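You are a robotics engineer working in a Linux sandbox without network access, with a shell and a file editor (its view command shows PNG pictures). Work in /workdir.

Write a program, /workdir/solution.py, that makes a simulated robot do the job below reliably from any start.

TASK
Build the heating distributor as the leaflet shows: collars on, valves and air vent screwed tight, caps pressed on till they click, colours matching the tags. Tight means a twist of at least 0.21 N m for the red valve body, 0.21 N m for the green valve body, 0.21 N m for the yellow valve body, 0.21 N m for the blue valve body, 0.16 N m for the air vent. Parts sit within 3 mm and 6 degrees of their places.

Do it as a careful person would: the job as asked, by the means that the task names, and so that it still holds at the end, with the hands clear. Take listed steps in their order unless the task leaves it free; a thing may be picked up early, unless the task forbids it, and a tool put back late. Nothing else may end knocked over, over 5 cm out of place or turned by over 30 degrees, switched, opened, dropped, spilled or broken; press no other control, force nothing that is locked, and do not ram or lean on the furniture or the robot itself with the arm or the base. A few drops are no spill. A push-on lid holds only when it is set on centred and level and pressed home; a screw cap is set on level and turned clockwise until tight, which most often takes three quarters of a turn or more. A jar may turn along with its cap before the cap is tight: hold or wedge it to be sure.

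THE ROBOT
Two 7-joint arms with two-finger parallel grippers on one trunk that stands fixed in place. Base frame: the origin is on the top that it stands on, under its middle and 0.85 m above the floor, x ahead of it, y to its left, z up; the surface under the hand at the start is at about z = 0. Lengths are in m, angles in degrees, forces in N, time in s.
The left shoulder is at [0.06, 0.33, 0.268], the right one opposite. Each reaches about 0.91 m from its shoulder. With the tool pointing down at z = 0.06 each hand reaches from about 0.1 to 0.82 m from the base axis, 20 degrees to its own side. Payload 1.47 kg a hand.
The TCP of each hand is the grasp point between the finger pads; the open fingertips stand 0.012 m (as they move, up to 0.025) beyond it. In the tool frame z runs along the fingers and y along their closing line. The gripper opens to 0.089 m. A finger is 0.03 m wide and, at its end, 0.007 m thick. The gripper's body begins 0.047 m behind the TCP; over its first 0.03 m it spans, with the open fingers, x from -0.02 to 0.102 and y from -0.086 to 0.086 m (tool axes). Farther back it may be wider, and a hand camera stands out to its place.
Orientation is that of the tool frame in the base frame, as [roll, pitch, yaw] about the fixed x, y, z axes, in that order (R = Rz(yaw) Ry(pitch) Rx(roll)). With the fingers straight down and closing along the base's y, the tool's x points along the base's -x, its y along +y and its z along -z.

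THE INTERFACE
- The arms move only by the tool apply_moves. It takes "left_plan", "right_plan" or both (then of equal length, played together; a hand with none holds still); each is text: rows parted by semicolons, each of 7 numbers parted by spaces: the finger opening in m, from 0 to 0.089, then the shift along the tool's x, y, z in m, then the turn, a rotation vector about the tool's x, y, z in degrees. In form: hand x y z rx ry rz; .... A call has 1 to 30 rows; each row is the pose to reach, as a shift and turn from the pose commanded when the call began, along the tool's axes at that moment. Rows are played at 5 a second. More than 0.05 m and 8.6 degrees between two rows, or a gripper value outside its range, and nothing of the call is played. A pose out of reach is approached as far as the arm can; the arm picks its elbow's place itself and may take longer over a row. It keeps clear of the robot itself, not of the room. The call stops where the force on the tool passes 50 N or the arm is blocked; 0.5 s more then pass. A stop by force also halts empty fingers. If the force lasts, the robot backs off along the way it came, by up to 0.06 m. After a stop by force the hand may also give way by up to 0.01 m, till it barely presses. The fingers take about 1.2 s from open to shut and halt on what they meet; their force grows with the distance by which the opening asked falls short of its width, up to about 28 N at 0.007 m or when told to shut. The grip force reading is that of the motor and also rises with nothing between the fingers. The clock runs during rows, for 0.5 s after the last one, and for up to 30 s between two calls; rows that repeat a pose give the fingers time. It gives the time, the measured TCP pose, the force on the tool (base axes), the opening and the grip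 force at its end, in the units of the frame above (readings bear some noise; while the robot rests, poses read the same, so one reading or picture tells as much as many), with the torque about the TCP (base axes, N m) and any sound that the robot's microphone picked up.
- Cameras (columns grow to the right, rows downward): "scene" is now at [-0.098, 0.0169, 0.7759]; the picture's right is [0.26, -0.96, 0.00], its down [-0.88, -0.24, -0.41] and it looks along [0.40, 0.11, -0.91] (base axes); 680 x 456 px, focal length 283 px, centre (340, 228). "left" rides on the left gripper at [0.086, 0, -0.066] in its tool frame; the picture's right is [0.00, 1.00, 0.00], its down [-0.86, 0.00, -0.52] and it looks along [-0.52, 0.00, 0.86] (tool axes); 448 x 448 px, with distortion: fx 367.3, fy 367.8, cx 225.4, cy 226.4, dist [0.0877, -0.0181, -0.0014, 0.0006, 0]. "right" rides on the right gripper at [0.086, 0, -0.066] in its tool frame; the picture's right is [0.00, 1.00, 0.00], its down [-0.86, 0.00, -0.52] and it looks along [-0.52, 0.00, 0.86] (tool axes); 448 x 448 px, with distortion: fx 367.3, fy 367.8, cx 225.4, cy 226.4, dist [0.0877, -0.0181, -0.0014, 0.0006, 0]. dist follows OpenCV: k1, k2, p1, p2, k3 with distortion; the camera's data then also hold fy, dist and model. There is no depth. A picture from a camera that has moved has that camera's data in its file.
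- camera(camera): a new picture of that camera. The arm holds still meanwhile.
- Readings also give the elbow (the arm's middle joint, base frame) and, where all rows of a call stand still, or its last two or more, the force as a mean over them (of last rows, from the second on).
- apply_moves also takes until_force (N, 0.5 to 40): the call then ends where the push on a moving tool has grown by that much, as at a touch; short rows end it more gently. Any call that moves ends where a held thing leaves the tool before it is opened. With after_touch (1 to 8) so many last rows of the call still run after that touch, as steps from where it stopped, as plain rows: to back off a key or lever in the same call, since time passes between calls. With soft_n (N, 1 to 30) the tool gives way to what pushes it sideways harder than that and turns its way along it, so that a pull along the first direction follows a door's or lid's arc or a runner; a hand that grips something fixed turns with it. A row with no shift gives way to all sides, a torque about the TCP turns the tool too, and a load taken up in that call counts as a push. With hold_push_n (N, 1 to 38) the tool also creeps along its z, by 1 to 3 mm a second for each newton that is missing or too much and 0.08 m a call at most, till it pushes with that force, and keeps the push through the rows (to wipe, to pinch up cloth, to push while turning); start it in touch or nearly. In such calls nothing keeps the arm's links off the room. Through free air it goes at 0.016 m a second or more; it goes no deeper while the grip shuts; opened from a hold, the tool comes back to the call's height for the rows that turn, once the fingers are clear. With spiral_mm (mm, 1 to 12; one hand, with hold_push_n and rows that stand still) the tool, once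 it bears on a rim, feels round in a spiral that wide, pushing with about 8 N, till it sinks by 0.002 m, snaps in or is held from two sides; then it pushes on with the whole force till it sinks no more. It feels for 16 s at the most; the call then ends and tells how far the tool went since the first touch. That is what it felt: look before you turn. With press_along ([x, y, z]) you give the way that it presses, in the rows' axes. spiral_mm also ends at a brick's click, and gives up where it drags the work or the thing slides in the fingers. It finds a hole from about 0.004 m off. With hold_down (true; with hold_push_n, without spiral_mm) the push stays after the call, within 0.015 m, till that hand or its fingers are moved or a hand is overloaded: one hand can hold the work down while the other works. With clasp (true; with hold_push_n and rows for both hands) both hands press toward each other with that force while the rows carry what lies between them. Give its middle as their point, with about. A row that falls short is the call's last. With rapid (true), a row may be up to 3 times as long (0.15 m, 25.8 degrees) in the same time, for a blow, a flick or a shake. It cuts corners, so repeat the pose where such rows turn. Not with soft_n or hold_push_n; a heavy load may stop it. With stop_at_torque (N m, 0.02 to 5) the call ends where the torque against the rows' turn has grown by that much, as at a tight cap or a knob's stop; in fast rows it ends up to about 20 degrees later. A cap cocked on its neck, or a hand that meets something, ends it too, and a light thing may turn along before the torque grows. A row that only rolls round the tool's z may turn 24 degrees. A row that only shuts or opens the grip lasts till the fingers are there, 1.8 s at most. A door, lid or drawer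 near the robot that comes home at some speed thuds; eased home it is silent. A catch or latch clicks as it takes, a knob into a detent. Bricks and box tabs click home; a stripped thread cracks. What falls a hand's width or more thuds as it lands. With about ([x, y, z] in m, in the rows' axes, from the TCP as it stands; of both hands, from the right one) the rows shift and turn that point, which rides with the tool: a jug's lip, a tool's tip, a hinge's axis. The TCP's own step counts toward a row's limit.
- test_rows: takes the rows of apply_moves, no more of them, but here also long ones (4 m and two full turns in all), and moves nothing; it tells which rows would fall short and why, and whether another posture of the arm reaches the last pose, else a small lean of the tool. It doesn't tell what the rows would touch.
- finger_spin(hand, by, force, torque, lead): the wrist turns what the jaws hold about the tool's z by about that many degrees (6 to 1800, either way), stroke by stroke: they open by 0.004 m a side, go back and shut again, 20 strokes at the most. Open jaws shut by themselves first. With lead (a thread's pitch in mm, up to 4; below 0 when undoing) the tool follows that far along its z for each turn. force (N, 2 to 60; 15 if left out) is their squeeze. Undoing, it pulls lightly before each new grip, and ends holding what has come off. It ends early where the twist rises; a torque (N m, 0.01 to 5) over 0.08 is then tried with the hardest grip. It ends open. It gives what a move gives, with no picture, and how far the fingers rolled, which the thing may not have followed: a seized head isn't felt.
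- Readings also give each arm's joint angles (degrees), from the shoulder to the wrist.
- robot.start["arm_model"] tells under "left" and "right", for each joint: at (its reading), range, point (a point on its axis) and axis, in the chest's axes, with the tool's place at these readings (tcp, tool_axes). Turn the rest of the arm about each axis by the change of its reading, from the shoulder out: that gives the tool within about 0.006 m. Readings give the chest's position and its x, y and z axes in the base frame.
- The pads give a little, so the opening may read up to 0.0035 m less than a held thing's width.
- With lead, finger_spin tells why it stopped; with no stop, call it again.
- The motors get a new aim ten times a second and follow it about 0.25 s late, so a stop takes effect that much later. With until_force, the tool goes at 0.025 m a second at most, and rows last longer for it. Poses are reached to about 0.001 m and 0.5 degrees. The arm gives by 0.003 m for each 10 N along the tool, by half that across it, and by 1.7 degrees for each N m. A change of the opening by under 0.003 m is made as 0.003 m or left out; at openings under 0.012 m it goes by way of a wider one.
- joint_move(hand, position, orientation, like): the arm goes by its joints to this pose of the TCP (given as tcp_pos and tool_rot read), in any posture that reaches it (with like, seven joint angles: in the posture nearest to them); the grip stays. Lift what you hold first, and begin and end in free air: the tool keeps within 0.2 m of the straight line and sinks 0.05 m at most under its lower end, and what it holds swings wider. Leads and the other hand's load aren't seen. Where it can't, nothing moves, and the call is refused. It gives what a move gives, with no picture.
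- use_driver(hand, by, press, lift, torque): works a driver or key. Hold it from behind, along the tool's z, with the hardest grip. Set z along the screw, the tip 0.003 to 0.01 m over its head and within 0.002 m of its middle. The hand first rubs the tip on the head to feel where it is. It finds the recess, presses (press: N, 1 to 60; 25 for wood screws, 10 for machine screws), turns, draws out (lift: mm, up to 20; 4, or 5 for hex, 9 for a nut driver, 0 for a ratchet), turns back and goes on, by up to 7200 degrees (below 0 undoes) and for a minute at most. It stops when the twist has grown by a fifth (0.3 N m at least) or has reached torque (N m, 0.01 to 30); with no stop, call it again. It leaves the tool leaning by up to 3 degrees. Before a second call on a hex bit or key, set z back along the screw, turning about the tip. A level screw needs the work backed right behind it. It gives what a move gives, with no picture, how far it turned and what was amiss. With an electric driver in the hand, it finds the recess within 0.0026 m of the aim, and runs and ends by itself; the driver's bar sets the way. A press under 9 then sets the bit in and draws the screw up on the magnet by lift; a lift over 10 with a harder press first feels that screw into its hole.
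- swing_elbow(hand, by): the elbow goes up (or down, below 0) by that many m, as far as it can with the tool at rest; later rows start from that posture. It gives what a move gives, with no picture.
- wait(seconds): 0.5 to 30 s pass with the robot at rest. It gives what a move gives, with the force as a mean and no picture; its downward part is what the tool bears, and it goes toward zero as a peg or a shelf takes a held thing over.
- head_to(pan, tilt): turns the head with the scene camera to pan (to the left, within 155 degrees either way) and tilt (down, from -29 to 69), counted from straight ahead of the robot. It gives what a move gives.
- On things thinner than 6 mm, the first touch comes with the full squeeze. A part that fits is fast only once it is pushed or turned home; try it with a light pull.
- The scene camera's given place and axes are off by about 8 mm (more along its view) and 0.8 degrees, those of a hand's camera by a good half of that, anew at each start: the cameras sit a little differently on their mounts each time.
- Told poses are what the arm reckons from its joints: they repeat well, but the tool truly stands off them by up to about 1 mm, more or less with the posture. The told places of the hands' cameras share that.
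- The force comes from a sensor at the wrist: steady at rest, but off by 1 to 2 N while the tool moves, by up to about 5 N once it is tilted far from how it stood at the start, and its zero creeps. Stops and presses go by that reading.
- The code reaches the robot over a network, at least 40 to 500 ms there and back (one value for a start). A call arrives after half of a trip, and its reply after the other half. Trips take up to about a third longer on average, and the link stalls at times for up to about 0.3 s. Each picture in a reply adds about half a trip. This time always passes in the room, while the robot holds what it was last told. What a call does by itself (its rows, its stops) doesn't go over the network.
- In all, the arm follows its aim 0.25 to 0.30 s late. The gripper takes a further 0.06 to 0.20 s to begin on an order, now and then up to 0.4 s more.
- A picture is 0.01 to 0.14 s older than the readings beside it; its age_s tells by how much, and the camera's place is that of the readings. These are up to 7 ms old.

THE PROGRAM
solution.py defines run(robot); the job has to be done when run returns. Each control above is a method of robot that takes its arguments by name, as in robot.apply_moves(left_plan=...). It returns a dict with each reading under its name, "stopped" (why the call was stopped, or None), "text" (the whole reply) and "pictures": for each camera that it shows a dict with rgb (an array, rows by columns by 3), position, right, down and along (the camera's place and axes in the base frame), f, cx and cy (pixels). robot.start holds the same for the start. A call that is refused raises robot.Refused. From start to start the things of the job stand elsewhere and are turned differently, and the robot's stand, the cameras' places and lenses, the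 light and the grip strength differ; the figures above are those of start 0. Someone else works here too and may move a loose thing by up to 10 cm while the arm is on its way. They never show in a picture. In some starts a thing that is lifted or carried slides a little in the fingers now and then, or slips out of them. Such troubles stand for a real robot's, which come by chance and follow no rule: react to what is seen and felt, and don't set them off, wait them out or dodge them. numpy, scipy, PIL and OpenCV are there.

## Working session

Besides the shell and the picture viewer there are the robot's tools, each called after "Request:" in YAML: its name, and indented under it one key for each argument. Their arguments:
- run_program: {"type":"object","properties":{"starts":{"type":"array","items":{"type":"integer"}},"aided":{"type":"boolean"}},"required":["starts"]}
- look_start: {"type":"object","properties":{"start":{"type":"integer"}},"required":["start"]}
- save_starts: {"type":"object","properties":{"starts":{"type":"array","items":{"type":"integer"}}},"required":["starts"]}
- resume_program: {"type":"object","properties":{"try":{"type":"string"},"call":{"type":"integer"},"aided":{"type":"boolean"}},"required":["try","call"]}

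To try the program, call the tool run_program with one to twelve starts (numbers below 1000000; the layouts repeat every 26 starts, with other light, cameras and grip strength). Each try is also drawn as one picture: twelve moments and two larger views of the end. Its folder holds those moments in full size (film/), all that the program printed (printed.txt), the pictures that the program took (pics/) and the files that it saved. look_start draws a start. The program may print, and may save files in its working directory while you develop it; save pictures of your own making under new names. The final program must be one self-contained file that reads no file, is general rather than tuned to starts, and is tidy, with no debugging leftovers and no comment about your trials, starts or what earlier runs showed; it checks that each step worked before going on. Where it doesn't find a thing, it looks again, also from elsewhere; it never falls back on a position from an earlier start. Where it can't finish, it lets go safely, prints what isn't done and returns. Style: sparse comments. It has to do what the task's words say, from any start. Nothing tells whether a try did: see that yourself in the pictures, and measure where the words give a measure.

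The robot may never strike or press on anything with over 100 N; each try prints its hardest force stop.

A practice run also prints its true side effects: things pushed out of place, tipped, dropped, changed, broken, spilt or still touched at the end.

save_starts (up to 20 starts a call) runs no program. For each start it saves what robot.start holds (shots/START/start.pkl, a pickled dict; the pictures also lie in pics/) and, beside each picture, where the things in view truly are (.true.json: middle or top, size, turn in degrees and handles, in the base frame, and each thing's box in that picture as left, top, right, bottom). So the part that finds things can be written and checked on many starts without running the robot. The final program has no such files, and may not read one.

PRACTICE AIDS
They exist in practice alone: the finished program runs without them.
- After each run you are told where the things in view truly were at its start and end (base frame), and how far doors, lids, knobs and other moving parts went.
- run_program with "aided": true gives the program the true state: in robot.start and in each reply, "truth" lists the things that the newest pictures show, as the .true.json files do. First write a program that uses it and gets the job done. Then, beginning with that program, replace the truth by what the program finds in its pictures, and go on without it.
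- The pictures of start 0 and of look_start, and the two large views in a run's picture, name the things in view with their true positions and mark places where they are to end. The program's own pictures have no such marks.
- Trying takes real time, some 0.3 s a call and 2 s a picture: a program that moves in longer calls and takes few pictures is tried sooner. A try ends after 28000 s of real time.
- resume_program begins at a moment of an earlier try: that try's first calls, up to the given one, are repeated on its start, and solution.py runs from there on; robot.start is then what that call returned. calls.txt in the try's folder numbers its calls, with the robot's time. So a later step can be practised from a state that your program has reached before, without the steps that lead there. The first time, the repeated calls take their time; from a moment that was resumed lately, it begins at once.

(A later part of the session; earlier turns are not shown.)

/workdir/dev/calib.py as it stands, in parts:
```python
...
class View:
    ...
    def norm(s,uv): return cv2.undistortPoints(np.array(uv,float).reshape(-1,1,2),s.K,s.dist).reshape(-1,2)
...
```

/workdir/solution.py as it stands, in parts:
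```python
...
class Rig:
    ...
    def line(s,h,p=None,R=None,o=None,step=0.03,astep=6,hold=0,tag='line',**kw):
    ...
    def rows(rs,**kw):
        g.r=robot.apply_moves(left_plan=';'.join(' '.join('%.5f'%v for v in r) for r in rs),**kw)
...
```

Request:
run_program:
  starts: [1]
  aided: true

```text
start 1: the program ran to its end; ended at 172 s after 106 calls; force stops 0; side effects: none; picture: runs/009_start1/film.png
truly, at the start (base frame, m): distributor bar middle [0.262, 0.067, 0.044], turned 48.0 degrees; seal collar middle [0.235, 0.526, 0.009], turned -73.0 degrees; seal collar middle [0.248, 0.449, 0.009], turned -77.0 degrees; seal collar middle [0.269, 0.347, 0.009], turned 73.0 degrees; seal collar middle [0.24, 0.299, 0.009], turned -91.0 degrees; red valve body middle [0.338, 0.393, 0.018], turned 68.0 degrees; red valve cap middle [0.223, -0.263, 0.017], turned 109.0 degrees; green valve body middle [0.323, 0.499, 0.028], turned -91.0 degrees; green valve cap middle [0.337, -0.334, 0.017], turned -151.0 degrees; yellow valve body middle [0.32, 0.298, 0.028], turned -91.0 degrees; yellow valve cap middle [0.287, -0.187, 0.017], turned 87.0 degrees; blue valve body middle [0.33, 0.447, 0.018], turned 111.0 degrees; blue valve cap middle [0.29, -0.379, 0.017], turned -99.0 degrees; air vent middle [0.231, -0.175, 0.019], turned -4.0 degrees; canister lever middle [0.429, -0.063, 0.062], turned to 0.0 degrees (shut 0.0, open 45.0); camping stove knob middle [0.435, -0.12, 0.05], turned to 0.0 degrees (shut 0.0, open 150.0)
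truly, at the end (base frame, m): distributor bar middle [0.258, 0.072, 0.044], turned 50.0 degrees; seal collar middle [0.248, 0.449, 0.009], turned -77.0 degrees; seal collar middle [0.272, 0.088, 0.071], turned 36.0 degrees; seal collar middle [0.24, 0.299, 0.009], turned -91.0 degrees; red valve body middle [0.338, 0.393, 0.018], turned 68.0 degrees; red valve cap middle [0.223, -0.263, 0.017], turned 109.0 degrees; green valve cap middle [0.337, -0.334, 0.017], turned -151.0 degrees; yellow valve body middle [0.341, -0.098, 0.014], turned -165.0 degrees; yellow valve cap middle [0.287, -0.187, 0.017], turned 87.0 degrees; blue valve body middle [0.33, 0.447, 0.018], turned 111.0 degrees; blue valve cap middle [0.29, -0.379, 0.017], turned -99.0 degrees; air vent middle [0.231, -0.175, 0.019], turned -4.0 degrees; canister lever middle [0.429, -0.063, 0.062], turned to 0.0 degrees (shut 0.0, open 45.0); camping stove knob middle [0.435, -0.12, 0.05], turned to 0.0 degrees (shut 0.0, open 150.0); noodle pot middle [0.58, 0.065, 0.151], turned -90.0 degrees; camping stove middle [0.58, 0.015, 0.054], turned -90.0 degrees
truly, parts that move: canister lever turns from 0 (shut) to 45 (open) degrees: 0 at the start, 0 to 0 on the way, 0 at the end; camping stove knob turns from 0 (shut) to 150 (open) degrees: 0 at the start, 0 to 0 on the way, 0 at the end; rice cooker cook button slides from 0 (shut) to 3 (open) mm: -0 at the start, -0 to -0 on the way, -0 at the end
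)]
back [0.2744, 0.0823, 0.1152] -104.3 [-0.4, -0.5, 0.1] 0.0 0.0 [] [([0.258, 0.072, 0.044], 50.0, 0)]
turn False [0.2743, 0.0826, 0.1153] 95.5 [-0.4, -0.1, 0.0] 0.0 0.0 [] [([0.258, 0.072, 0.044], 50.0, 0)]
step [0.2743, 0.0826, 0.1152] 93.0 [-0.3, 0.0, 0.1] -0.01 0.0 [] [([0.258, 0.072, 0.044], 50.0, 0)]
step [0.2743, 0.0826, 0.1151] 89.7 [-0.1, -0.4, 0.3] 0.0 0.0 [] [([0.258, 0.072, 0.044], 50.0, 0)]
step [0.2743, 0.0825, 0.1152] 87.0 [-0.3, -0.4, 0.2] 0.01 0.0 [] [([0.258, 0.072, 0.044], 50.0, 0)]
step [0.2743, 0.0825, 0.1151] 83.7 [-0.3, 0.0, 0.3] -0.01 0.0 [] [([0.258, 0.072, 0.044], 50.0, 0)]
step [0.2743, 0.0825, 0.115] 80.7 [-0.4, -0.3, 0.2] 0.0 0.0 [] [([0.258, 0.072, 0.044], 50.0, 0)]
step [0.2741, 0.0825, 0.1155] 77.5 [-0.2, -0.3, 0.1] 0.01 0.0 [] [([0.258, 0.072, 0.044], 50.0, 0)]
step [0.2739, 0.0826, 0.1157] 76.1 [-0.5, -0.2, 0.2] 0.0 0.0 [] [([0.258, 0.072, 0.044], 50.0, 0)]
step [0.2732, 0.0814, 0.1169] 75.6 [-0.1, -0.4, 0.3] 0.0 0.0 [] [([0.258, 0.072, 0.044], 50.0, 0)]
step [0.2703, 0.0806, 0.1175] 74.9 [-0.4, -0.3, 0.2] -0.01 0.0 [] [([0.258, 0.072, 0.044], 50.0, 0)]
step [0.2691, 0.0804, 0.1183] 74.4 [-0.4, -0.3, -0.1] 0.0 0.0 [] [([0.258, 0.072, 0.044], 50.0, 0)]
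step [0.2673, 0.079, 0.1195] 73.9 [-0.4, 0.0, 0.1] 0.0 0.0 [] [([0.258, 0.072, 0.044], 50.0, 0)]
step [0.2665, 0.0791, 0.1192] 73.4 [-0.4, 0.1, 0.4] 0.0 0.0 [] [([0.258, 0.072, 0.044], 50.0, 0)]
step [0.2639, 0.0785, 0.1204] 72.9 [-0.3, -0.4, 0.2] 0.0 0.0 [] [([0.258, 0.072, 0.044], 50.0, 0)]
step [0.2629, 0.0774, 0.1216] 72.3 [-0.3, 0.0, -0.3] 0.01 0.0 [] [([0.258, 0.072, 0.044], 50.0, 0)]
step [0.2607, 0.0768, 0.1227] 71.8 [-0.1, -0.2, 0.2] 0.0 0.0 [] [([0.258, 0.072, 0.044], 50.0, 0)]
step [0.2595, 0.0766, 0.1235] 71.3 [-0.5, 0.0, -0.2] 0.0 0.0 [] [([0.258, 0.072, 0.044], 50.0, 0)]
step [0.2575, 0.0759, 0.1234] 70.8 [-0.3, 0.1, 0.0] 0.0 0.0 [] [([0.258, 0.072, 0.044], 50.0, 0)]
step [0.2563, 0.0759, 0.1245] 70.1 [-0.5, -0.1, -0.1] 0.0 0.0 [] [([0.258, 0.072, 0.044], 50.0, 0)]
step [0.2548, 0.0749, 0.1256] 69.6 [-0.1, 0.1, 0.0] 0.0 0.0 [] [([0.258, 0.072, 0.044], 50.0, 0)]
step [0.2526, 0.0746, 0.1266] 69.0 [0.0, -0.4, -0.3] -0.01 0.0 [] [([0.258, 0.072, 0.044], 50.0, 0)]
step [0.2517, 0.0744, 0.1275] 68.5 [-0.5, -0.1, -0.2] -0.01 0.0 [] [([0.258, 0.072, 0.044], 50.0, 0)]
step [0.2497, 0.0734, 0.128] 68.0 [-0.3, -0.3, -0.3] -0.01 0.0 [] [([0.258, 0.072, 0.044], 50.0, 0)]
open [0.2499, 0.0733, 0.1281] 67.6 [-0.3, -0.1, 0.1] 0.01 0.0408 [] [([0.258, 0.072, 0.044], 50.0, 0)]
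```

```bash
cd /workdir; cut -c1-210 runs/009_start1/printed.txt | head -42 | tr -d ','
```

```text
shot 0 left 
probe seal collar 0.004 [0.2725 0.0851 0.1146] 138.2 [-0.1 -0.1 0.8] 0.01 0.0299 [] [([0.262 0.067 0.044] 48.0 0) ([0.273 0.085 0.093] 32.0 0)]
probe seal collar 0.003 [0.2734 0.0841 0.1144] 138.2 [-0.1 -0.2 0.3] 0.01 0.0299 [] [([0.262 0.067 0.044] 48.0 0) ([0.273 0.084 0.093] 32.0 1)]
probe seal collar 0.002 [0.2754 0.0835 0.1035] 138.3 [2.4 -2.8 1.4] 0.0 0.0299 [] [([0.262 0.067 0.044] 48.0 0) ([0.275 0.083 0.082] 32.0 1)]
probe seal collar -0.002 [0.2769 0.0827 0.1133] 138.2 [0.1 -0.1 0.3] 0.0 0.0299 [] [([0.261 0.068 0.044] 48.0 0) ([0.277 0.083 0.092] 32.0 3)]
probe seal collar -0.003 [0.2782 0.0813 0.1139] 138.2 [-0.6 0.0 1.2] 0.0 0.0299 [] [([0.261 0.068 0.044] 48.0 0) ([0.278 0.082 0.093] 32.0 3)]
probe seal collar -0.004 [0.2785 0.0804 0.114] 138.2 [-0.4 -0.1 0.8] 0.0 0.0299 [] [([0.261 0.068 0.044] 48.0 0) ([0.278 0.081 0.093] 32.0 3)]
collar [0.2757 0.0834 0.0931] 138.2 [-0.3 -0.2 1.1] 0.01 0.0299 [] [([0.261 0.068 0.044] 48.0 0) ([0.276 0.084 0.072] 32.0 3)]
shot 1 left 
probe yellow valve body 0.004 [0.272 0.0858 0.1216] -131.9 [-0.3 -0.2 0.9] 0.0 0.0281 [] [([0.261 0.068 0.044] 48.0 0) ([0.272 0.086 0.111] -42.0 1)]
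probe yellow valve body 0.003 [0.2741 0.085 0.1213] -131.9 [-0.2 -1.5 -0.2] -0.02 0.0281 [] [([0.261 0.068 0.044] 48.0 0) ([0.274 0.085 0.111] -42.0 1)]
probe yellow valve body 0.002 [0.274 0.084 0.115] -131.9 [0.2 -0.5 1.1] 0.0 0.0281 [] [([0.26 0.069 0.044] 48.0 0) ([0.274 0.084 0.105] -42.0 0)]
probe yellow valve body -0.002 [0.2771 0.0823 0.1219] -131.9 [-0.6 0.2 1.1] 0.0 0.0281 [] [([0.258 0.072 0.044] 50.0 0) ([0.277 0.083 0.112] -42.0 0)]
probe yellow valve body -0.003 [0.2779 0.081 0.1217] -131.9 [-0.2 -0.4 0.8] 0.0 0.0281 [] [([0.258 0.072 0.044] 50.0 0) ([0.278 0.081 0.112] -42.0 0)]
probe yellow valve body -0.004 [0.2786 0.0803 0.1218] -131.9 [-0.2 0.1 0.9] 0.01 0.0281 [] [([0.258 0.072 0.044] 50.0 0) ([0.279 0.081 0.112] -42.0 0)]
valve [0.2756 0.0832 0.1217] -131.9 [-0.1 -0.3 0.7] 0.0 0.0281 [] [([0.258 0.072 0.044] 50.0 0) ([0.276 0.084 0.112] -42.0 0)]
pre [0.2756 0.0832 0.1217] -131.9 [-0.7 0.4 3.1] 0.01 0.0281 [] [([0.258 0.072 0.044] 50.0 0) ([0.276 0.083 0.112] -42.0 0)]
turn False [0.2743 0.0815 0.1216] 75.5 [2.0 1.4 7.8] -0.03 0.0281 [] [([0.258 0.072 0.044] 50.0 0) ([0.274 0.081 0.112] 165.0 2)]
back [0.2748 0.0825 0.1195] -104.1 [0.0 -0.1 0.4] 0.0 0.0 [] [([0.258 0.072 0.044] 50.0 0)]
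turn False [0.2744 0.0826 0.1199] 75.5 [-0.2 -0.5 0.5] 0.02 0.0 [] [([0.258 0.072 0.044] 50.0 0)]
back [0.2744 0.0825 0.1186] -104.2 [-0.3 -0.5 0.4] 0.0 0.0 [] [([0.258 0.072 0.044] 50.0 0)]
turn False [0.2743 0.0822 0.1192] 75.6 [-0.4 0.0 0.1] 0.0 0.0 [] [([0.258 0.072 0.044] 50.0 0)]
back [0.2746 0.0825 0.1172] -104.2 [-0.3 -0.5 0.2] 0.01 0.0 [] [([0.258 0.072 0.044] 50.0 0)]
turn False [0.2745 0.0823 0.1182] 75.5 [-0.6 0.1 0.0] 0.02 0.0 [] [([0.258 0.072 0.044] 50.0 0)]
back [0.2746 0.0826 0.1163] -104.3 [-0.4 -0.4 0.1] 0.01 0.0 [] [([0.258 0.072 0.044] 50.0 0)]
turn False [0.2742 0.0823 0.1175] 75.9 [-0.2 -0.2 0.2] 0.01 0.0 [] [([0.258 0.072 0.044] 50.0 0)]
back [0.2744 0.0823 0.1152] -104.3 [-0.4 -0.5 0.1] 0.0 0.0 [] [([0.258 0.072 0.044] 50.0 0)]
turn False [0.2743 0.0826 0.1153] 95.5 [-0.4 -0.1 0.0] 0.0 0.0 [] [([0.258 0.072 0.044] 50.0 0)]
step [0.2743 0.0826 0.1152] 93.0 [-0.3 0.0 0.1] -0.01 0.0 [] [([0.258 0.072 0.044] 50.0 0)]
step [0.2743 0.0826 0.1151] 89.7 [-0.1 -0.4 0.3] 0.0 0.0 [] [([0.258 0.072 0.044] 50.0 0)]
step [0.2743 0.0825 0.1152] 87.0 [-0.3 -0.4 0.2] 0.01 0.0 [] [([0.258 0.072 0.044] 50.0 0)]
step [0.2743 0.0825 0.1151] 83.7 [-0.3 0.0 0.3] -0.01 0.0 [] [([0.258 0.072 0.044] 50.0 0)]
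step [0.2743 0.0825 0.115] 80.7 [-0.4 -0.3 0.2] 0.0 0.0 [] [([0.258 0.072 0.044] 50.0 0)]
step [0.2741 0.0825 0.1155] 77.5 [-0.2 -0.3 0.1] 0.01 0.0 [] [([0.258 0.072 0.044] 50.0 0)]
step [0.2739 0.0826 0.1157] 76.1 [-0.5 -0.2 0.2] 0.0 0.0 [] [([0.258 0.072 0.044] 50.0 0)]
step [0.2732 0.0814 0.1169] 75.6 [-0.1 -0.4 0.3] 0.0 0.0 [] [([0.258 0.072 0.044] 50.0 0)]
step [0.2703 0.0806 0.1175] 74.9 [-0.4 -0.3 0.2] -0.01 0.0 [] [([0.258 0.072 0.044] 50.0 0)]
step [0.2691 0.0804 0.1183] 74.4 [-0.4 -0.3 -0.1] 0.0 0.0 [] [([0.258 0.072 0.044] 50.0 0)]
step [0.2673 0.079 0.1195] 73.9 [-0.4 0.0 0.1] 0.0 0.0 [] [([0.258 0.072 0.044] 50.0 0)]
step [0.2665 0.0791 0.1192] 73.4 [-0.4 0.1 0.4] 0.0 0.0 [] [([0.258 0.072 0.044] 50.0 0)]
step [0.2639 0.0785 0.1204] 72.9 [-0.3 -0.4 0.2] 0.0 0.0 [] [([0.258 0.072 0.044] 50.0 0)]
step [0.2629 0.0774 0.1216] 72.3 [-0.3 0.0 -0.3] 0.01 0.0 [] [([0.258 0.072 0.044] 50.0 0)]
```

```bash
mkdir -p /workdir/src; cd /workdir; cat > src/a_geom.py <<'E'
"""Builds the heating distributor: collars, valve bodies, air vent, caps."""
from collections import namedtuple

import cv2
import numpy as np
from scipy.spatial.transform import Rotation

# ---------------------------------------------------------------- geometry

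X, Y, Z = np.eye(3)
DOWN = np.diag([-1.0, 1.0, -1.0])


def vec(*values):
    return np.array(values, float)


def unit(v):
    return v / (np.linalg.norm(v, axis=-1, keepdims=True) + 1e-12)


def turn(axis, degrees):
    return Rotation.from_rotvec(np.multiply(axis, degrees), degrees=True).as_matrix()


def rotvec(R):
    return Rotation.from_matrix(R).as_rotvec(degrees=True)


def bearing(v):
    return np.degrees(np.arctan2(v[1], v[0]))


def wrap(angle, period=360):
    return (angle + period / 2) % period - period / 2


def angle_between(a, b):
    return np.degrees(np.arccos(np.clip(unit(a) @ unit(b), -1, 1)))


def flat_distance(a, b):
    return np.hypot(a[0] - b[0], a[1] - b[1])


class Pose:
    def __init__(self, p=(0, 0, 0), R=np.eye(3)):
        self.p, self.R = np.array(p, float), np.array(R, float)

    def __matmul__(self, other):
        return Pose(self.p + self.R @ other.p, self.R @ other.R)

    def __call__(self, points):
        return np.asarray(points) @ self.R.T + self.p

    def __add__(self, shift):
        return Pose(self.p + shift, self.R)

    @property
    def inverse(self):
        return Pose(-self.p @ self.R, self.R.T)

    @property
    def axis(self):
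        return self.R[:, 2]


def tool_axes(heading, tilt=0.0, lean=0.0):
    """Fingers down, the camera looking towards heading; a positive tilt raises the camera."""
    return turn(Z, heading) @ turn(Y, tilt) @ turn(X, lean) @ DOWN


# A box or, if round, a cylinder about its z.
Solid = namedtuple("Solid", "pose half round")


def box(low, high, frame=Pose()):
    low, high = vec(*low), vec(*high)
    return Solid(frame @ Pose((low + high) / 2), (high - low) / 2, False)


def cylinder(radius, z0, z1, frame):
    return Solid(frame @ Pose((0, 0, (z0 + z1) / 2)), vec(radius, radius, (z1 - z0) / 2), True)


def clearance(balls, solids):
    """Least gap between the solids and each set of balls (sets, balls, x y z radius)."""
    gap = np.full(len(balls), 0.05)
    if not solids:
        return gap
    which = np.repeat(np.arange(len(balls)), balls.shape[1])
    balls = balls.reshape(-1, 4)
    for solid in solids:
        reach = np.abs(solid.pose.R) @ solid.half + 0.03
        near = (np.abs(balls[:, :3] - solid.pose.p) < reach + balls[:, 3:]).all(1)
        if not near.any():
            continue
        d = np.abs((balls[near, :3] - solid.pose.p) @ solid.pose.R)
        if solid.round:
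            d = np.c_[np.hypot(d[:, 0], d[:, 1]) - solid.half[0], d[:, 2] - solid.half[2]]
        else:
            d = d - solid.half
        distance = np.linalg.norm(np.maximum(d, 0), axis=1) + np.minimum(d.max(1), 0)
        np.minimum.at(gap, which[near], distance - balls[near, 3])
    return gap


def ball_gap(a, b):
    d = np.linalg.norm(a[:, :, None, :3] - b[:, None, :, :3], axis=-1)
    return (d - a[:, :, None, 3] - b[:, None, :, 3]).min((1, 2))


def moved_balls(pose, balls):
    return np.c_[pose(balls[:, :3]), balls[:, 3]]


E
cat > src/b_arm.py <<'E'
# ---------------------------------------------------------------- the robot

OPEN = 0.089
CAMERA_AT = vec(0.086, 0, -0.066)
CAMERA_ALONG = vec(-0.5174, 0, 0.8557)
CAMERA_DIP = 58.85


class Trouble(Exception):
    """A step did not work out; the caller looks again and tries anew."""


def fingertip(opening):
    """How far the fingertips stand beyond the TCP."""
    return np.interp(opening, [0, 0.03, 0.045, 0.06, OPEN], [0.025, 0.025, 0.0238, 0.0215, 0.0125])


def finger_balls(opening):
    tip, inner = fingertip(opening), opening / 2
    balls = []
    for side in (-1, 1):
        for x in (-0.0135, -0.0068, 0, 0.0068, 0.0135):
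            for out, back in ((0.0015, 0.0015), (0.0055, 0.0015), (0.0035, 0.008), (0.0105, 0.0145)):
                balls.append((x, side * (inner + out), tip - back, 0.002 if back != 0.008 else 0.004))
        for x in (-0.009, 0, 0.009):
            balls += [(x, side * (inner + 0.006), tip - back, 0.0075) for back in (0.02, 0.03, 0.04)]
        knuckle = vec(0, side * (inner + 0.011), tip - 0.046)
        elbow = vec(0, side * (0.046 + 0.37 * opening), -0.046 - 0.22 * opening)
        balls += [(*(knuckle + k * (elbow - knuckle)), 0.013) for k in (0, 0.33, 0.66, 1)]
    return np.array(balls)


BODY_BALLS = np.array(
    [(0, y, -0.068, 0.027) for y in (-0.03, -0.01, 0.01, 0.03)]
    + [(0, y, z, r) for y in (-0.018, 0.018) for z, r in ((-0.095, 0.038), (-0.125, 0.042))]
    + [(0, 0, z, 0.047) for z in (-0.155, -0.185)]
    + [(x, y, z, 0.012) for x, z in ((0.094, -0.066), (0.102, -0.080), (0.078, -0.075), (0.087, -0.089))
       for y in (-0.011, 0.011)]
    + [(0.07, 0, -0.098, 0.012), (0.05, 0, -0.112, 0.012)]
    + [(-0.051, y, z, 0.014) for y in (-0.011, 0.011) for z in (-0.087, -0.107)])


def hand_balls(opening):
    return np.vstack([finger_balls(opening), BODY_BALLS])


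def look_pose(target, distance, heading, dip):
    R = tool_axes(heading, dip - CAMERA_DIP)
    return Pose(target - R @ (distance * CAMERA_ALONG + CAMERA_AT), R)


class Chain:
    """Kinematics and outline of one arm, for many postures at once."""

    def __init__(self, model, chest):
        self.q0, self.limits = np.array(model["at"]), np.array(model["range"])
        self.points, self.axes = np.array(model["point"]) + chest, unit(np.array(model["axis"]))
        self.tool = Pose(model["tcp"] + chest, Rotation.from_matrix(np.array(model["tool_axes"]).T).as_matrix())
        self.cross = np.cross(self.axes[:, None], -np.eye(3)[None])
        shoulder, _, upper, elbow, wrist, _, flange = self.points
        a = self.axes
        fore = wrist + a[4] * ((elbow - wrist) @ a[4])
        hand = flange + a[6] * ((wrist - flange) @ a[6])

        def along(p, q, steps, radius):
            return [(*(p + k * (q - p)), radius) for k in steps]

        def across(p, axis, out, radius):
            return along(p - out * axis, p + out * axis, (0, 1), radius)

        self.links = [np.array(link) for link in (
            along(shoulder * vec(1, 1, 0), shoulder, (0.1, 0.3, 0.5, 0.7), 0.058) + across(shoulder, a[1], 0.035, 0.058),
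            along(shoulder, upper, (0.25, 0.5, 0.75), 0.06),
            across(elbow, a[3], 0.035, 0.055) + along(upper, elbow, (0,), 0.05),
            along(fore, wrist, (0.05, 0.2, 0.35, 0.5), 0.055),
            along(fore, wrist, (0.67, 0.84), 0.055) + across(wrist, a[5], 0.03, 0.05),
            along(wrist, hand, (0.5, 1), 0.052) + along(hand, flange, (0.4,), 0.048))]
        self.shoulder = shoulder

    def frames(self, q):
        R, t = np.broadcast_to(np.eye(3), (len(q), 3, 3)), np.zeros((len(q), 3))
        frames = []
        for point, K, a in zip(self.points, self.cross, np.radians(q - self.q0).T[:, :, None, None]):
            joint = R @ point + t
            R = R @ (np.eye(3) + np.sin(a) * K + (1 - np.cos(a)) * (K @ K))
            t = joint - R @ point
            frames.append((R, t, joint))
        return frames

    def tool_at(self, frames):
        R, t, _ = frames[-1]
        return R @ self.tool.p + t, R @ self.tool.R

    def pose(self, q):
        p, R = self.tool_at(self.frames(q[None]))
        return Pose(p[0], R[0])

    def solve(self, pose, seeds, rounds=40):
        """Postures near the seeds, and which of them reach the pose."""
        q = np.array(seeds, float)
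        for _ in range(rounds):
            frames = self.frames(q)
            p, R = self.tool_at(frames)
            error = np.c_[pose.p - p, 0.3 * Rotation.from_matrix(pose.R @ R.transpose(0, 2, 1)).as_rotvec()]
            there = np.linalg.norm(error, axis=1) < 5e-4
            if there.all():
                break
            axes = np.stack([f[0] @ a for f, a in zip(frames, self.axes)], 1)
            arms = p[:, None] - np.stack([f[2] for f in frames], 1)
            J = np.concatenate([np.cross(axes, arms), 0.3 * axes], 2)
            step = np.degrees(J @ np.linalg.solve(J.transpose(0, 2, 1) @ J + 2e-4 * np.eye(6), error[:, :, None]))[..., 0]
            q = q + step * np.minimum(1, 25 / (np.abs(step).max(1, keepdims=True) + 1e-9))
            q[:, 6] = wrap(q[:, 6])
            q[:, :6] = np.clip(q[:, :6], self.limits[:6, 0] + 4, self.limits[:6, 1] - 4)
        return q, there & (np.abs(q[:, 6]) < self.limits[6, 1] - 4)

    def balls(self, q, tool_balls):
        """The balls of each link and, last, those of the hand."""
        frames = self.frames(q)
        placed = []
        for (R, t, _), link in zip(frames, self.links + [moved_balls(self.tool, tool_balls)]):
            centres = link[:, :3] @ R.transpose(0, 2, 1) + t[:, None]
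            placed.append(np.concatenate([centres, np.broadcast_to(link[:, 3:], (len(q), len(link), 1))], 2))
        return placed


E
cat > dev/chk_balls.py <<'E'
import sys,pickle
exec(open('/workdir/src/a_geom.py').read()+open('/workdir/src/b_arm.py').read())
ims=[]
for s in (0,1,2,13):
    d=pickle.load(open(f'/workdir/shots/{s}/start.pkl','rb')); p=d['pictures']['scene']; im=p['rgb'][...,::-1].copy()
    R=np.array([p['right'],p['down'],p['along']]).T
    for h in ('left','right'):
        c=Chain(d['arm_model'][h],np.array(d['chest position']))
        for b in np.concatenate(c.balls(c.q0[None],BODY_BALLS),1)[0]:
            y=(b[:3]-p['position'])@R
            if y[2]>0.1:
                e=unit(np.cross(y,Z));f=unit(np.cross(y,e));a=np.linspace(0,6.283,30)[:,None]
                w=y+b[3]*(np.cos(a)*e+np.sin(a)*f)
                cv2.polylines(im,[np.int32(w[:,:2]/w[:,2:]*p['f']+[p['cx'],p['cy']])],True,(0,0,255),1)
    ims.append(im)
cv2.imwrite('/tmp/a.png',np.vstack([np.hstack(ims[:2]),np.hstack(ims[2:])]))
E
python3 dev/chk_balls.py
```

```text
(no output)
```

View /tmp/a.png

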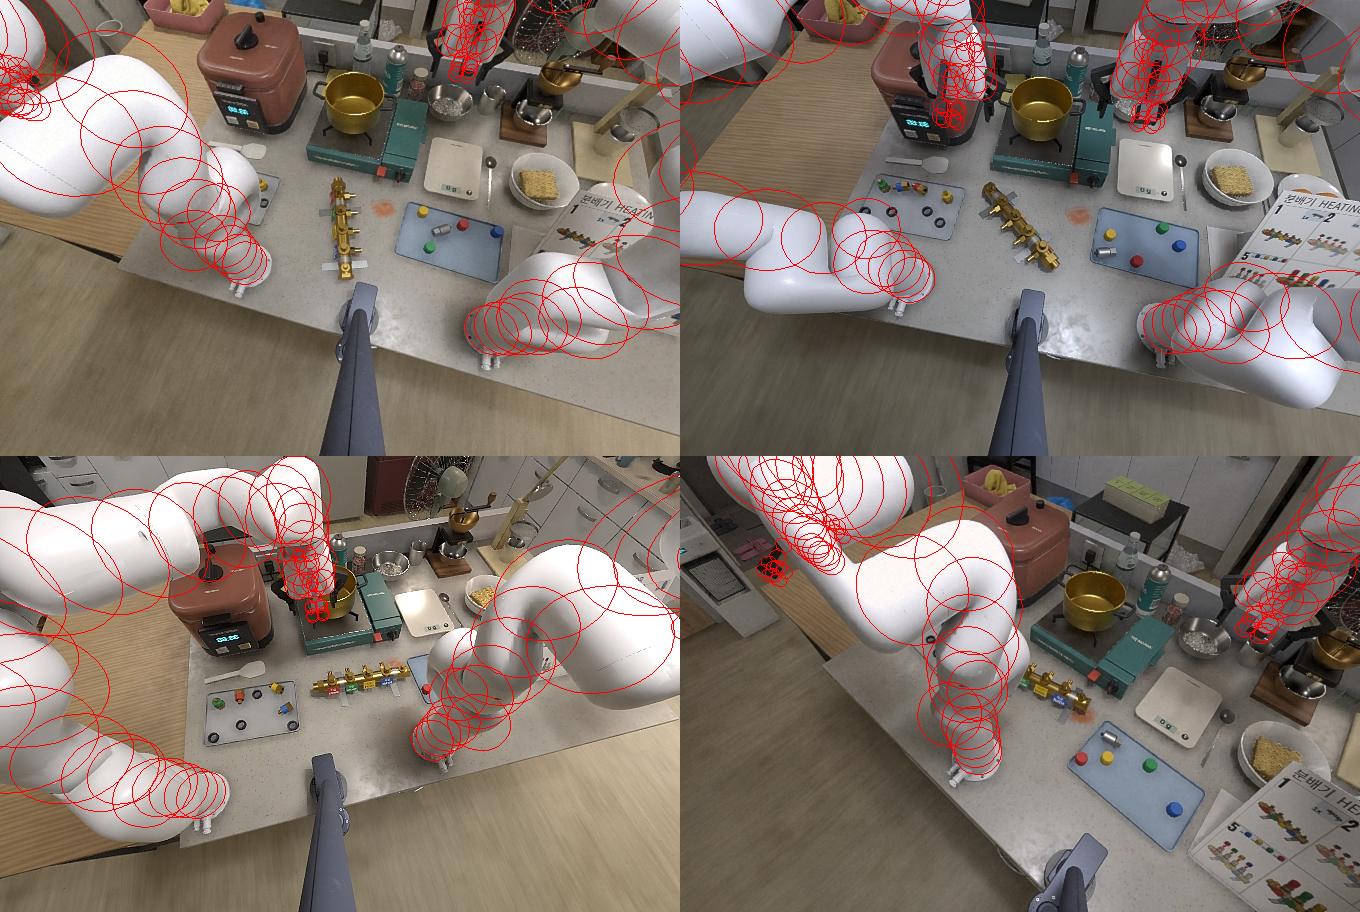

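```bash
cd /workdir; python3 - <<'E'
s=open('src/b_arm.py').read()
i=s.index('        def along(p, q'); j=s.index('        self.shoulder = shoulder')
s=s[:i]+'''        def along(p, q, radius, steps, side=np.zeros(3)):
            return [(*(p + k * (q - p) + out * side), radius) for k, out in steps]

        # The joint housings stand out to one side, the opposite one on the left arm.
        side = -np.sign(shoulder[1]) * a
        self.links = [np.array(link) for link in (
            along(shoulder * vec(1, 1, 0), shoulder, 0.058, [(k, 0) for k in (0.1, 0.28, 0.46, 0.64, 0.82, 1)]),
            along(shoulder, upper, 0.056, [(0, 0.04), (0, 0.095), (0.2, 0.08), (0.4, 0.04), (0.55, 0), (0.75, 0)], side[1]),
            along(upper, elbow, 0.054, [(0.3, 0), (1, 0), (1, 0.02)], -side[3]),
            along(elbow, fore, 0.05, [(0, 0.07), (0.6, 0.07)], -side[3])
            + along(fore, wrist, 0.052, [(0.1, 0.045), (0.22, 0.01), (0.36, 0), (0.5, 0)], -side[3]),
            along(fore, wrist, 0.046, [(0.62, 0), (0.74, 0.025), (0.87, 0.055), (1, 0.06)], side[5]),
            along(wrist, hand, 0.05, [(0, 0), (0.5, 0), (1, 0)]) + along(hand, flange, 0.047, [(0.45, 0)]))]
'''+s[j:]
open('src/b_arm.py','w').write(s)
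E
sed -i 's/for s in (0,1,2,13)/for s in (0,1,2,20)/' dev/chk_balls.py; python3 dev/chk_balls.py
```

```text
(no output)
```

View /tmp/a.png

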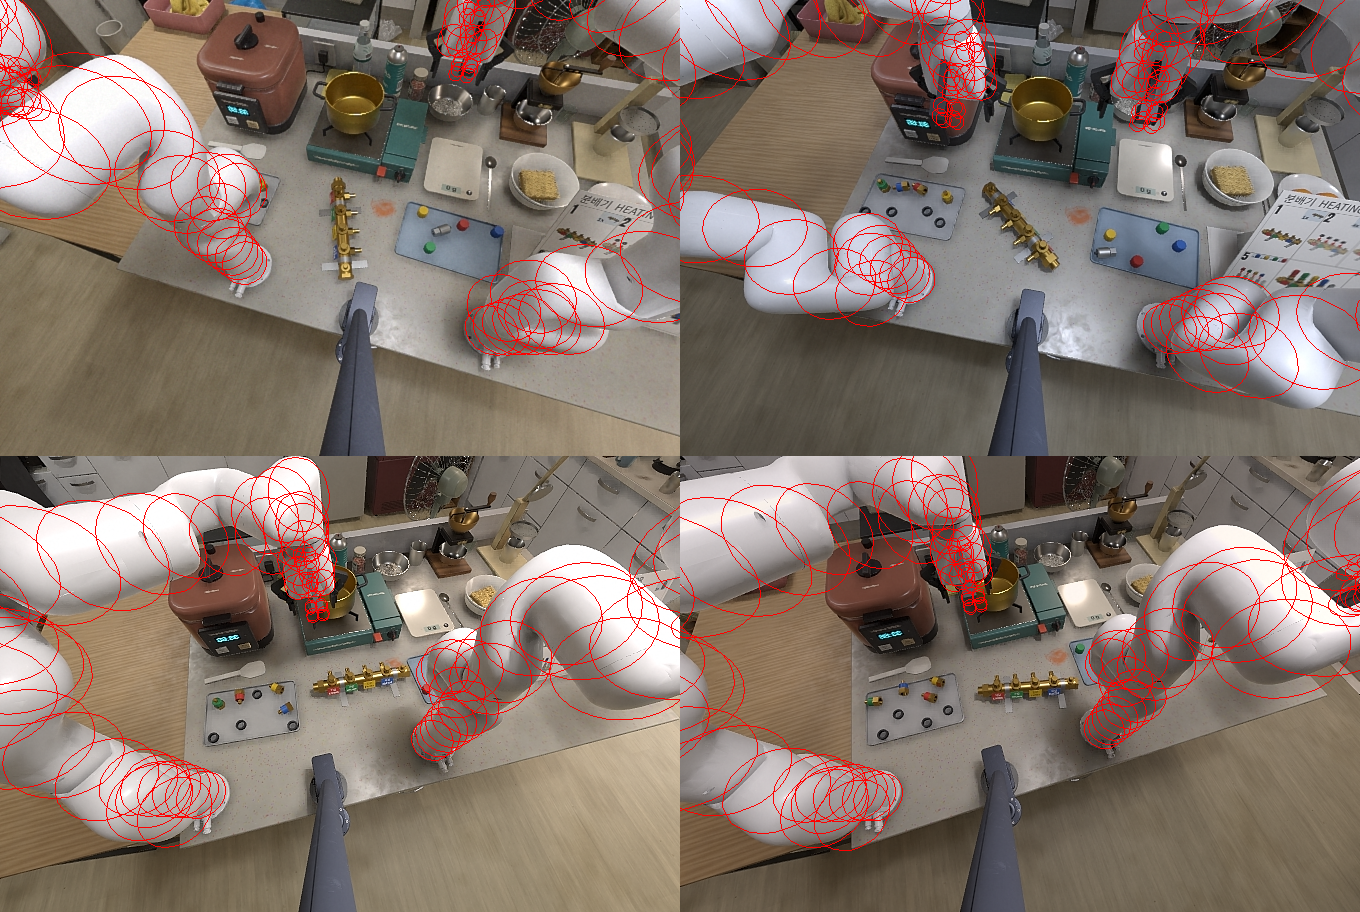

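```bash
cd /workdir; cat > src/c_move.py <<'E'
class Arm:
    """One arm: its readings, its clearances and its moves."""

    ARM_MARGIN = 0.012
    WEIGHTS = vec(1, 1, 1, 0.8, 0.6, 0.6, 0.25)

    def __init__(self, link, side):
        self.link, self.side = link, side
        self.chain = Chain(link.robot.start["arm_model"][side], np.array(link.reading["chest position"]))
        self.opening = OPEN
        self.load = np.zeros((0, 4))
        self.other = None
        self.random = np.random.default_rng(0)

    def read(self, name):
        return np.array(self.link.reading[f"{self.side}_{name}"], float)

    @property
    def pose(self):
        return Pose(self.read("tcp_pos"), Rotation.from_euler("xyz", self.read("tool_rot"), degrees=True).as_matrix())

    @property
    def q(self):
        q, there = self.chain.solve(self.pose, [self.read("joint angles")], 4)
        return q[0] if there[0] else self.read("joint angles")

    def gaps(self, q, solids, opening=None, hand=True):
        """Room to spare in each posture: to the solids, the other arm and the arm itself."""
        tool = np.vstack([hand_balls(self.opening if opening is None else opening), self.load])
        links = self.chain.balls(q, np.vstack([BODY_BALLS, tool[::4]]))
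        arm, coarse = np.concatenate(links[1:6], 1), links[6]
        other = np.concatenate(self.other.chain.balls(self.other.read("joint angles")[None], BODY_BALLS), 1)
        gaps = [clearance(arm, solids) - self.ARM_MARGIN,
                ball_gap(np.concatenate(links[4:], 1), np.concatenate(links[:2], 1)) - 0.008,
                ball_gap(np.concatenate([arm, coarse], 1), other) - 0.03]
        if hand:
            gaps.append(clearance(self.chain.balls(q, tool)[6], solids))
        return np.min(gaps, 0)

    def awkwardness(self, q):
        slack = np.minimum(q - self.chain.limits[:, 0], self.chain.limits[:, 1] - q)
        return (2 * np.maximum(18 - slack, 0).sum(1) + 2 * np.maximum(20 - q[:, 5], 0)
                + np.maximum(np.abs(q[:, [1, 2, 4]]) - (70, 70, 80), 0).sum(1))

    def postures(self, path, solids, opening=None, near=None, roll=(0, 0)):
        """Clear postures that run through a short path of poses, as (cost, postures), cheapest first."""
        near = self.q if near is None else near
        facing = bearing(path[0].p - self.chain.shoulder) * self.chain.axes[0, 2]
        swivel = self.random.uniform(-75, 75, 20)
        seeds = vec(facing, -35, 0, 120, 0, 85, 0) + np.outer(swivel, (1, 0, -0.8, 0, -0.5, 0, 0))
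        seeds += self.random.normal(size=seeds.shape) * (10, 20, 10, 10, 15, 10, 80)
        track = [np.vstack([near, seeds])]
        for pose in path:
            q, there = self.chain.solve(pose, track[-1])
            if len(track) > 1:
                there &= np.abs(q - track[-1]).max(1) < 70
            there &= (q[:, 6] + roll[0] > self.chain.limits[6, 0] + 4) & (q[:, 6] + roll[1] < self.chain.limits[6, 1] - 4)
            track = [t[there] for t in track + [q]]
            if not there.any():
                return []
        track = track[1:]
        gap = np.min([self.gaps(q, solids, opening, hand=False) for q in track], 0)
        cost = (np.linalg.norm((track[0] - near) * self.WEIGHTS, axis=1) * 0.5
                + np.max([self.awkwardness(q) for q in track], 0) + 2500 * np.maximum(0.025 - gap, 0))
        return [(cost[i], np.array([q[i] for q in track])) for i in np.argsort(cost) if gap[i] > 0]

    def passable(self, a, b, solids):
        q = np.linspace(a, b, int(np.abs((b - a) * self.WEIGHTS).max() / 2.5) + 3)
        gap = self.gaps(q, solids)
        return gap.min() > min(0.012, gap[0] - 0.002, gap[-1] - 0.002)

    def raised(self, q, rise):
        pose = self.chain.pose(q)
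        higher, there = self.chain.solve(pose + rise * Z, [q])
        return higher[0] if there[0] else q

    def route(self, goal, solids):
        start = self.q
        if self.passable(start, goal, solids):
            return [goal]
        heights = [self.chain.pose(q).p[2] for q in (start, goal)]
        for level in max(heights) + vec(0, 0.04, 0.1, 0.17, 0.26):
            up, over = (self.raised(q, level - z) for q, z in zip((start, goal), heights))
            if not (self.passable(start, up, solids) and self.passable(over, goal, solids)):
                continue
            if self.passable(up, over, solids):
                return [up, over, goal]
            if level > max(heights) + 0.15:
                for via in (up + over) / 2 + self.random.normal(size=(12, 7)) * 20:
                    via = np.clip(via, self.chain.limits[:, 0] + 10, self.chain.limits[:, 1] - 10)
                    if self.gaps(via[None], solids)[0] > 0.015 and all(
                            self.passable(a, b, solids) for a, b in ((up, via), (via, over))):
                        return [up, via, over, goal]
        return None

    def travel(self, pose, postures, solids):
        """Goes to the pose in the first of these postures that has a clear way."""
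        for _, track in postures[:4]:
            route = self.route(track[0], solids)
            if route is None:
                continue
            here, stops = self.q, []
            for q in route:
                pieces = int(np.ceil((np.abs((q - here) * self.WEIGHTS).max() - 0.5) / 60))
                stops += list(np.linspace(here, q, pieces + 1)[1:])
                here = q
            for i, q in enumerate(stops):
                aim = pose if i == len(stops) - 1 else self.chain.pose(q)
                reply = self.link.call(
                    "joint_move", hand=self.side, position=aim.p.tolist(), like=q.tolist(),
                    orientation=Rotation.from_matrix(aim.R).as_euler("xyz", degrees=True).tolist())
                if reply["stopped"]:
                    raise Trouble(f"the {self.side} arm was stopped on its way")
            return
        raise Trouble(f"no clear way for the {self.side} arm")

    def go(self, pose, solids):
        self.travel(pose, self.postures([pose], solids), solids)

    def play(self, rows, **options):
        """Rows of opening, shift and turn; tells whether the call ended early."""
        plan = ";".join(" ".join(f"{v:.5f}" for v in row) for row in rows)
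        self.opening = rows[-1][0]
        return bool(self.link.call("apply_moves", **{f"{self.side}_plan": plan}, **options)["stopped"])

    def slide(self, pose, step=0.02, opening=None, **options):
        """A straight move of the tool; tells whether it was stopped."""
        offset = self.pose.inverse @ pose
        spin = rotvec(offset.R)
        count = int(np.clip(np.ceil(max(np.linalg.norm(offset.p) / step, np.linalg.norm(spin) / 7)), 1, 30))
        opening = self.opening if opening is None else opening
        return self.play([np.r_[opening, offset.p * k, spin * k] for k in np.arange(1, count + 1) / count], **options)

    def settle(self, pose, tolerance=0.0004):
        for _ in range(3):
            offset = self.pose.inverse @ pose
            if np.linalg.norm(offset.p) < tolerance and np.linalg.norm(rotvec(offset.R)) < 0.5:
                return
            if self.slide(pose, 0.01):
                raise Trouble(f"the {self.side} hand met something")

    def grip(self, opening):
        self.play([np.r_[opening, np.zeros(6)]])


class Link:
    """Calls the robot and keeps its latest readings and what it heard."""

    def __init__(self, robot):
        self.robot, self.reading, self.heard = robot, robot.start, ""

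    def call(self, name, **arguments):
        try:
            reply = getattr(self.robot, name)(**arguments)
        except self.robot.Refused as refusal:
            raise Trouble(f"{name} was refused: {refusal}") from None
        if "left_tcp_pos" in reply:
            self.reading = reply
        self.heard += " ".join(line for line in reply["text"].splitlines() if line.startswith("heard"))
        return reply


E
cat > dev/collect.py <<'E'
import pickle, time
def run(robot):
    link=Link(robot); L,R=Arm(link,'left'),Arm(link,'right'); L.other,R.other=R,L
    room=[box((-1,-2,-0.1),(1,2,0)),box((0.42,-2,0),(1,2,0.1)),box((0.47,-2,0),(1,2,0.27)),cylinder(0.06,0,0.85,Pose((-0.02,0,0)))]
    leaf=[box((0.15,-1.2,0),(0.45,-0.2,0.275))]
    pics=[]
    def shot(a,tag):
        r=link.call('camera',camera=a.side); p=dict(r['pictures'][a.side]); p.update(tag=tag,cam=a.side,truth=r.get('truth'),tool=(a.pose.p,a.pose.R),q=a.read('joint angles')); pics.append(p)
    def go(a,pose,S):
        t=time.process_time()
        try:
            ps=a.postures([pose],S); a.travel(pose,ps,S); print(a.side,'dq',np.abs(a.read('joint angles')-ps[0][1][0]).max().round(1),a.read('joint angles'),round(time.process_time()-t,2),link.reading['clock']); return True
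        except Trouble as e: print('TROUBLE',e); return False
    def park(a,S):
        s=np.sign(a.chain.shoulder[1]); go(a,Pose((0.2,s*0.58,0.38),tool_axes(s*50)),S)
    S=room+leaf
    park(L,S)
    for y in (-0.2,-0.5):
        if go(R,look_pose(vec(0.26,y,0),0.44,0,88),S): shot(R,'sweep')
    park(R,S)
    for y in (0.7,0.4,0.1):
        if go(L,look_pose(vec(0.26,y,0),0.44,0,88),S): shot(L,'sweep')
    bar=[t for t in robot.start['truth'] if 'distributor' in t['name']][0]; c=vec(*bar['centre'])
    S=room+[box((0.15,-1.2,0),(0.45,c[1]-0.36,0.275)),box((-.17,-.07,0),(.17,.07,.13),Pose(c*vec(1,1,0),turn(Z,bar['yaw'])))]
    for a in (L,R):
        if flat_distance(c,a.chain.shoulder)>0.7: continue
        h0=bearing(c-a.chain.shoulder)
        for dh,d,dip in ((0,0.3,85),(-75,0.25,75),(-40,0.2,58),(10,0.2,60),(60,0.22,62),(100,0.25,80)):
            if go(a,look_pose(c,d,h0+dh*np.sign(a.chain.shoulder[1]),dip),S): shot(a,'bar')
        park(a,S)
    link.call('head_to',pan=0,tilt=62); r=link.call('camera',camera='scene'); p=dict(r['pictures']['scene']); p.update(tag='scene',cam='scene',truth=r.get('truth')); pics.append(p)
    pickle.dump(pics,open('pics.pkl','wb'))
E
cat src/a_geom.py src/b_arm.py src/c_move.py dev/collect.py > solution.py
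```

```text
(no output)
```

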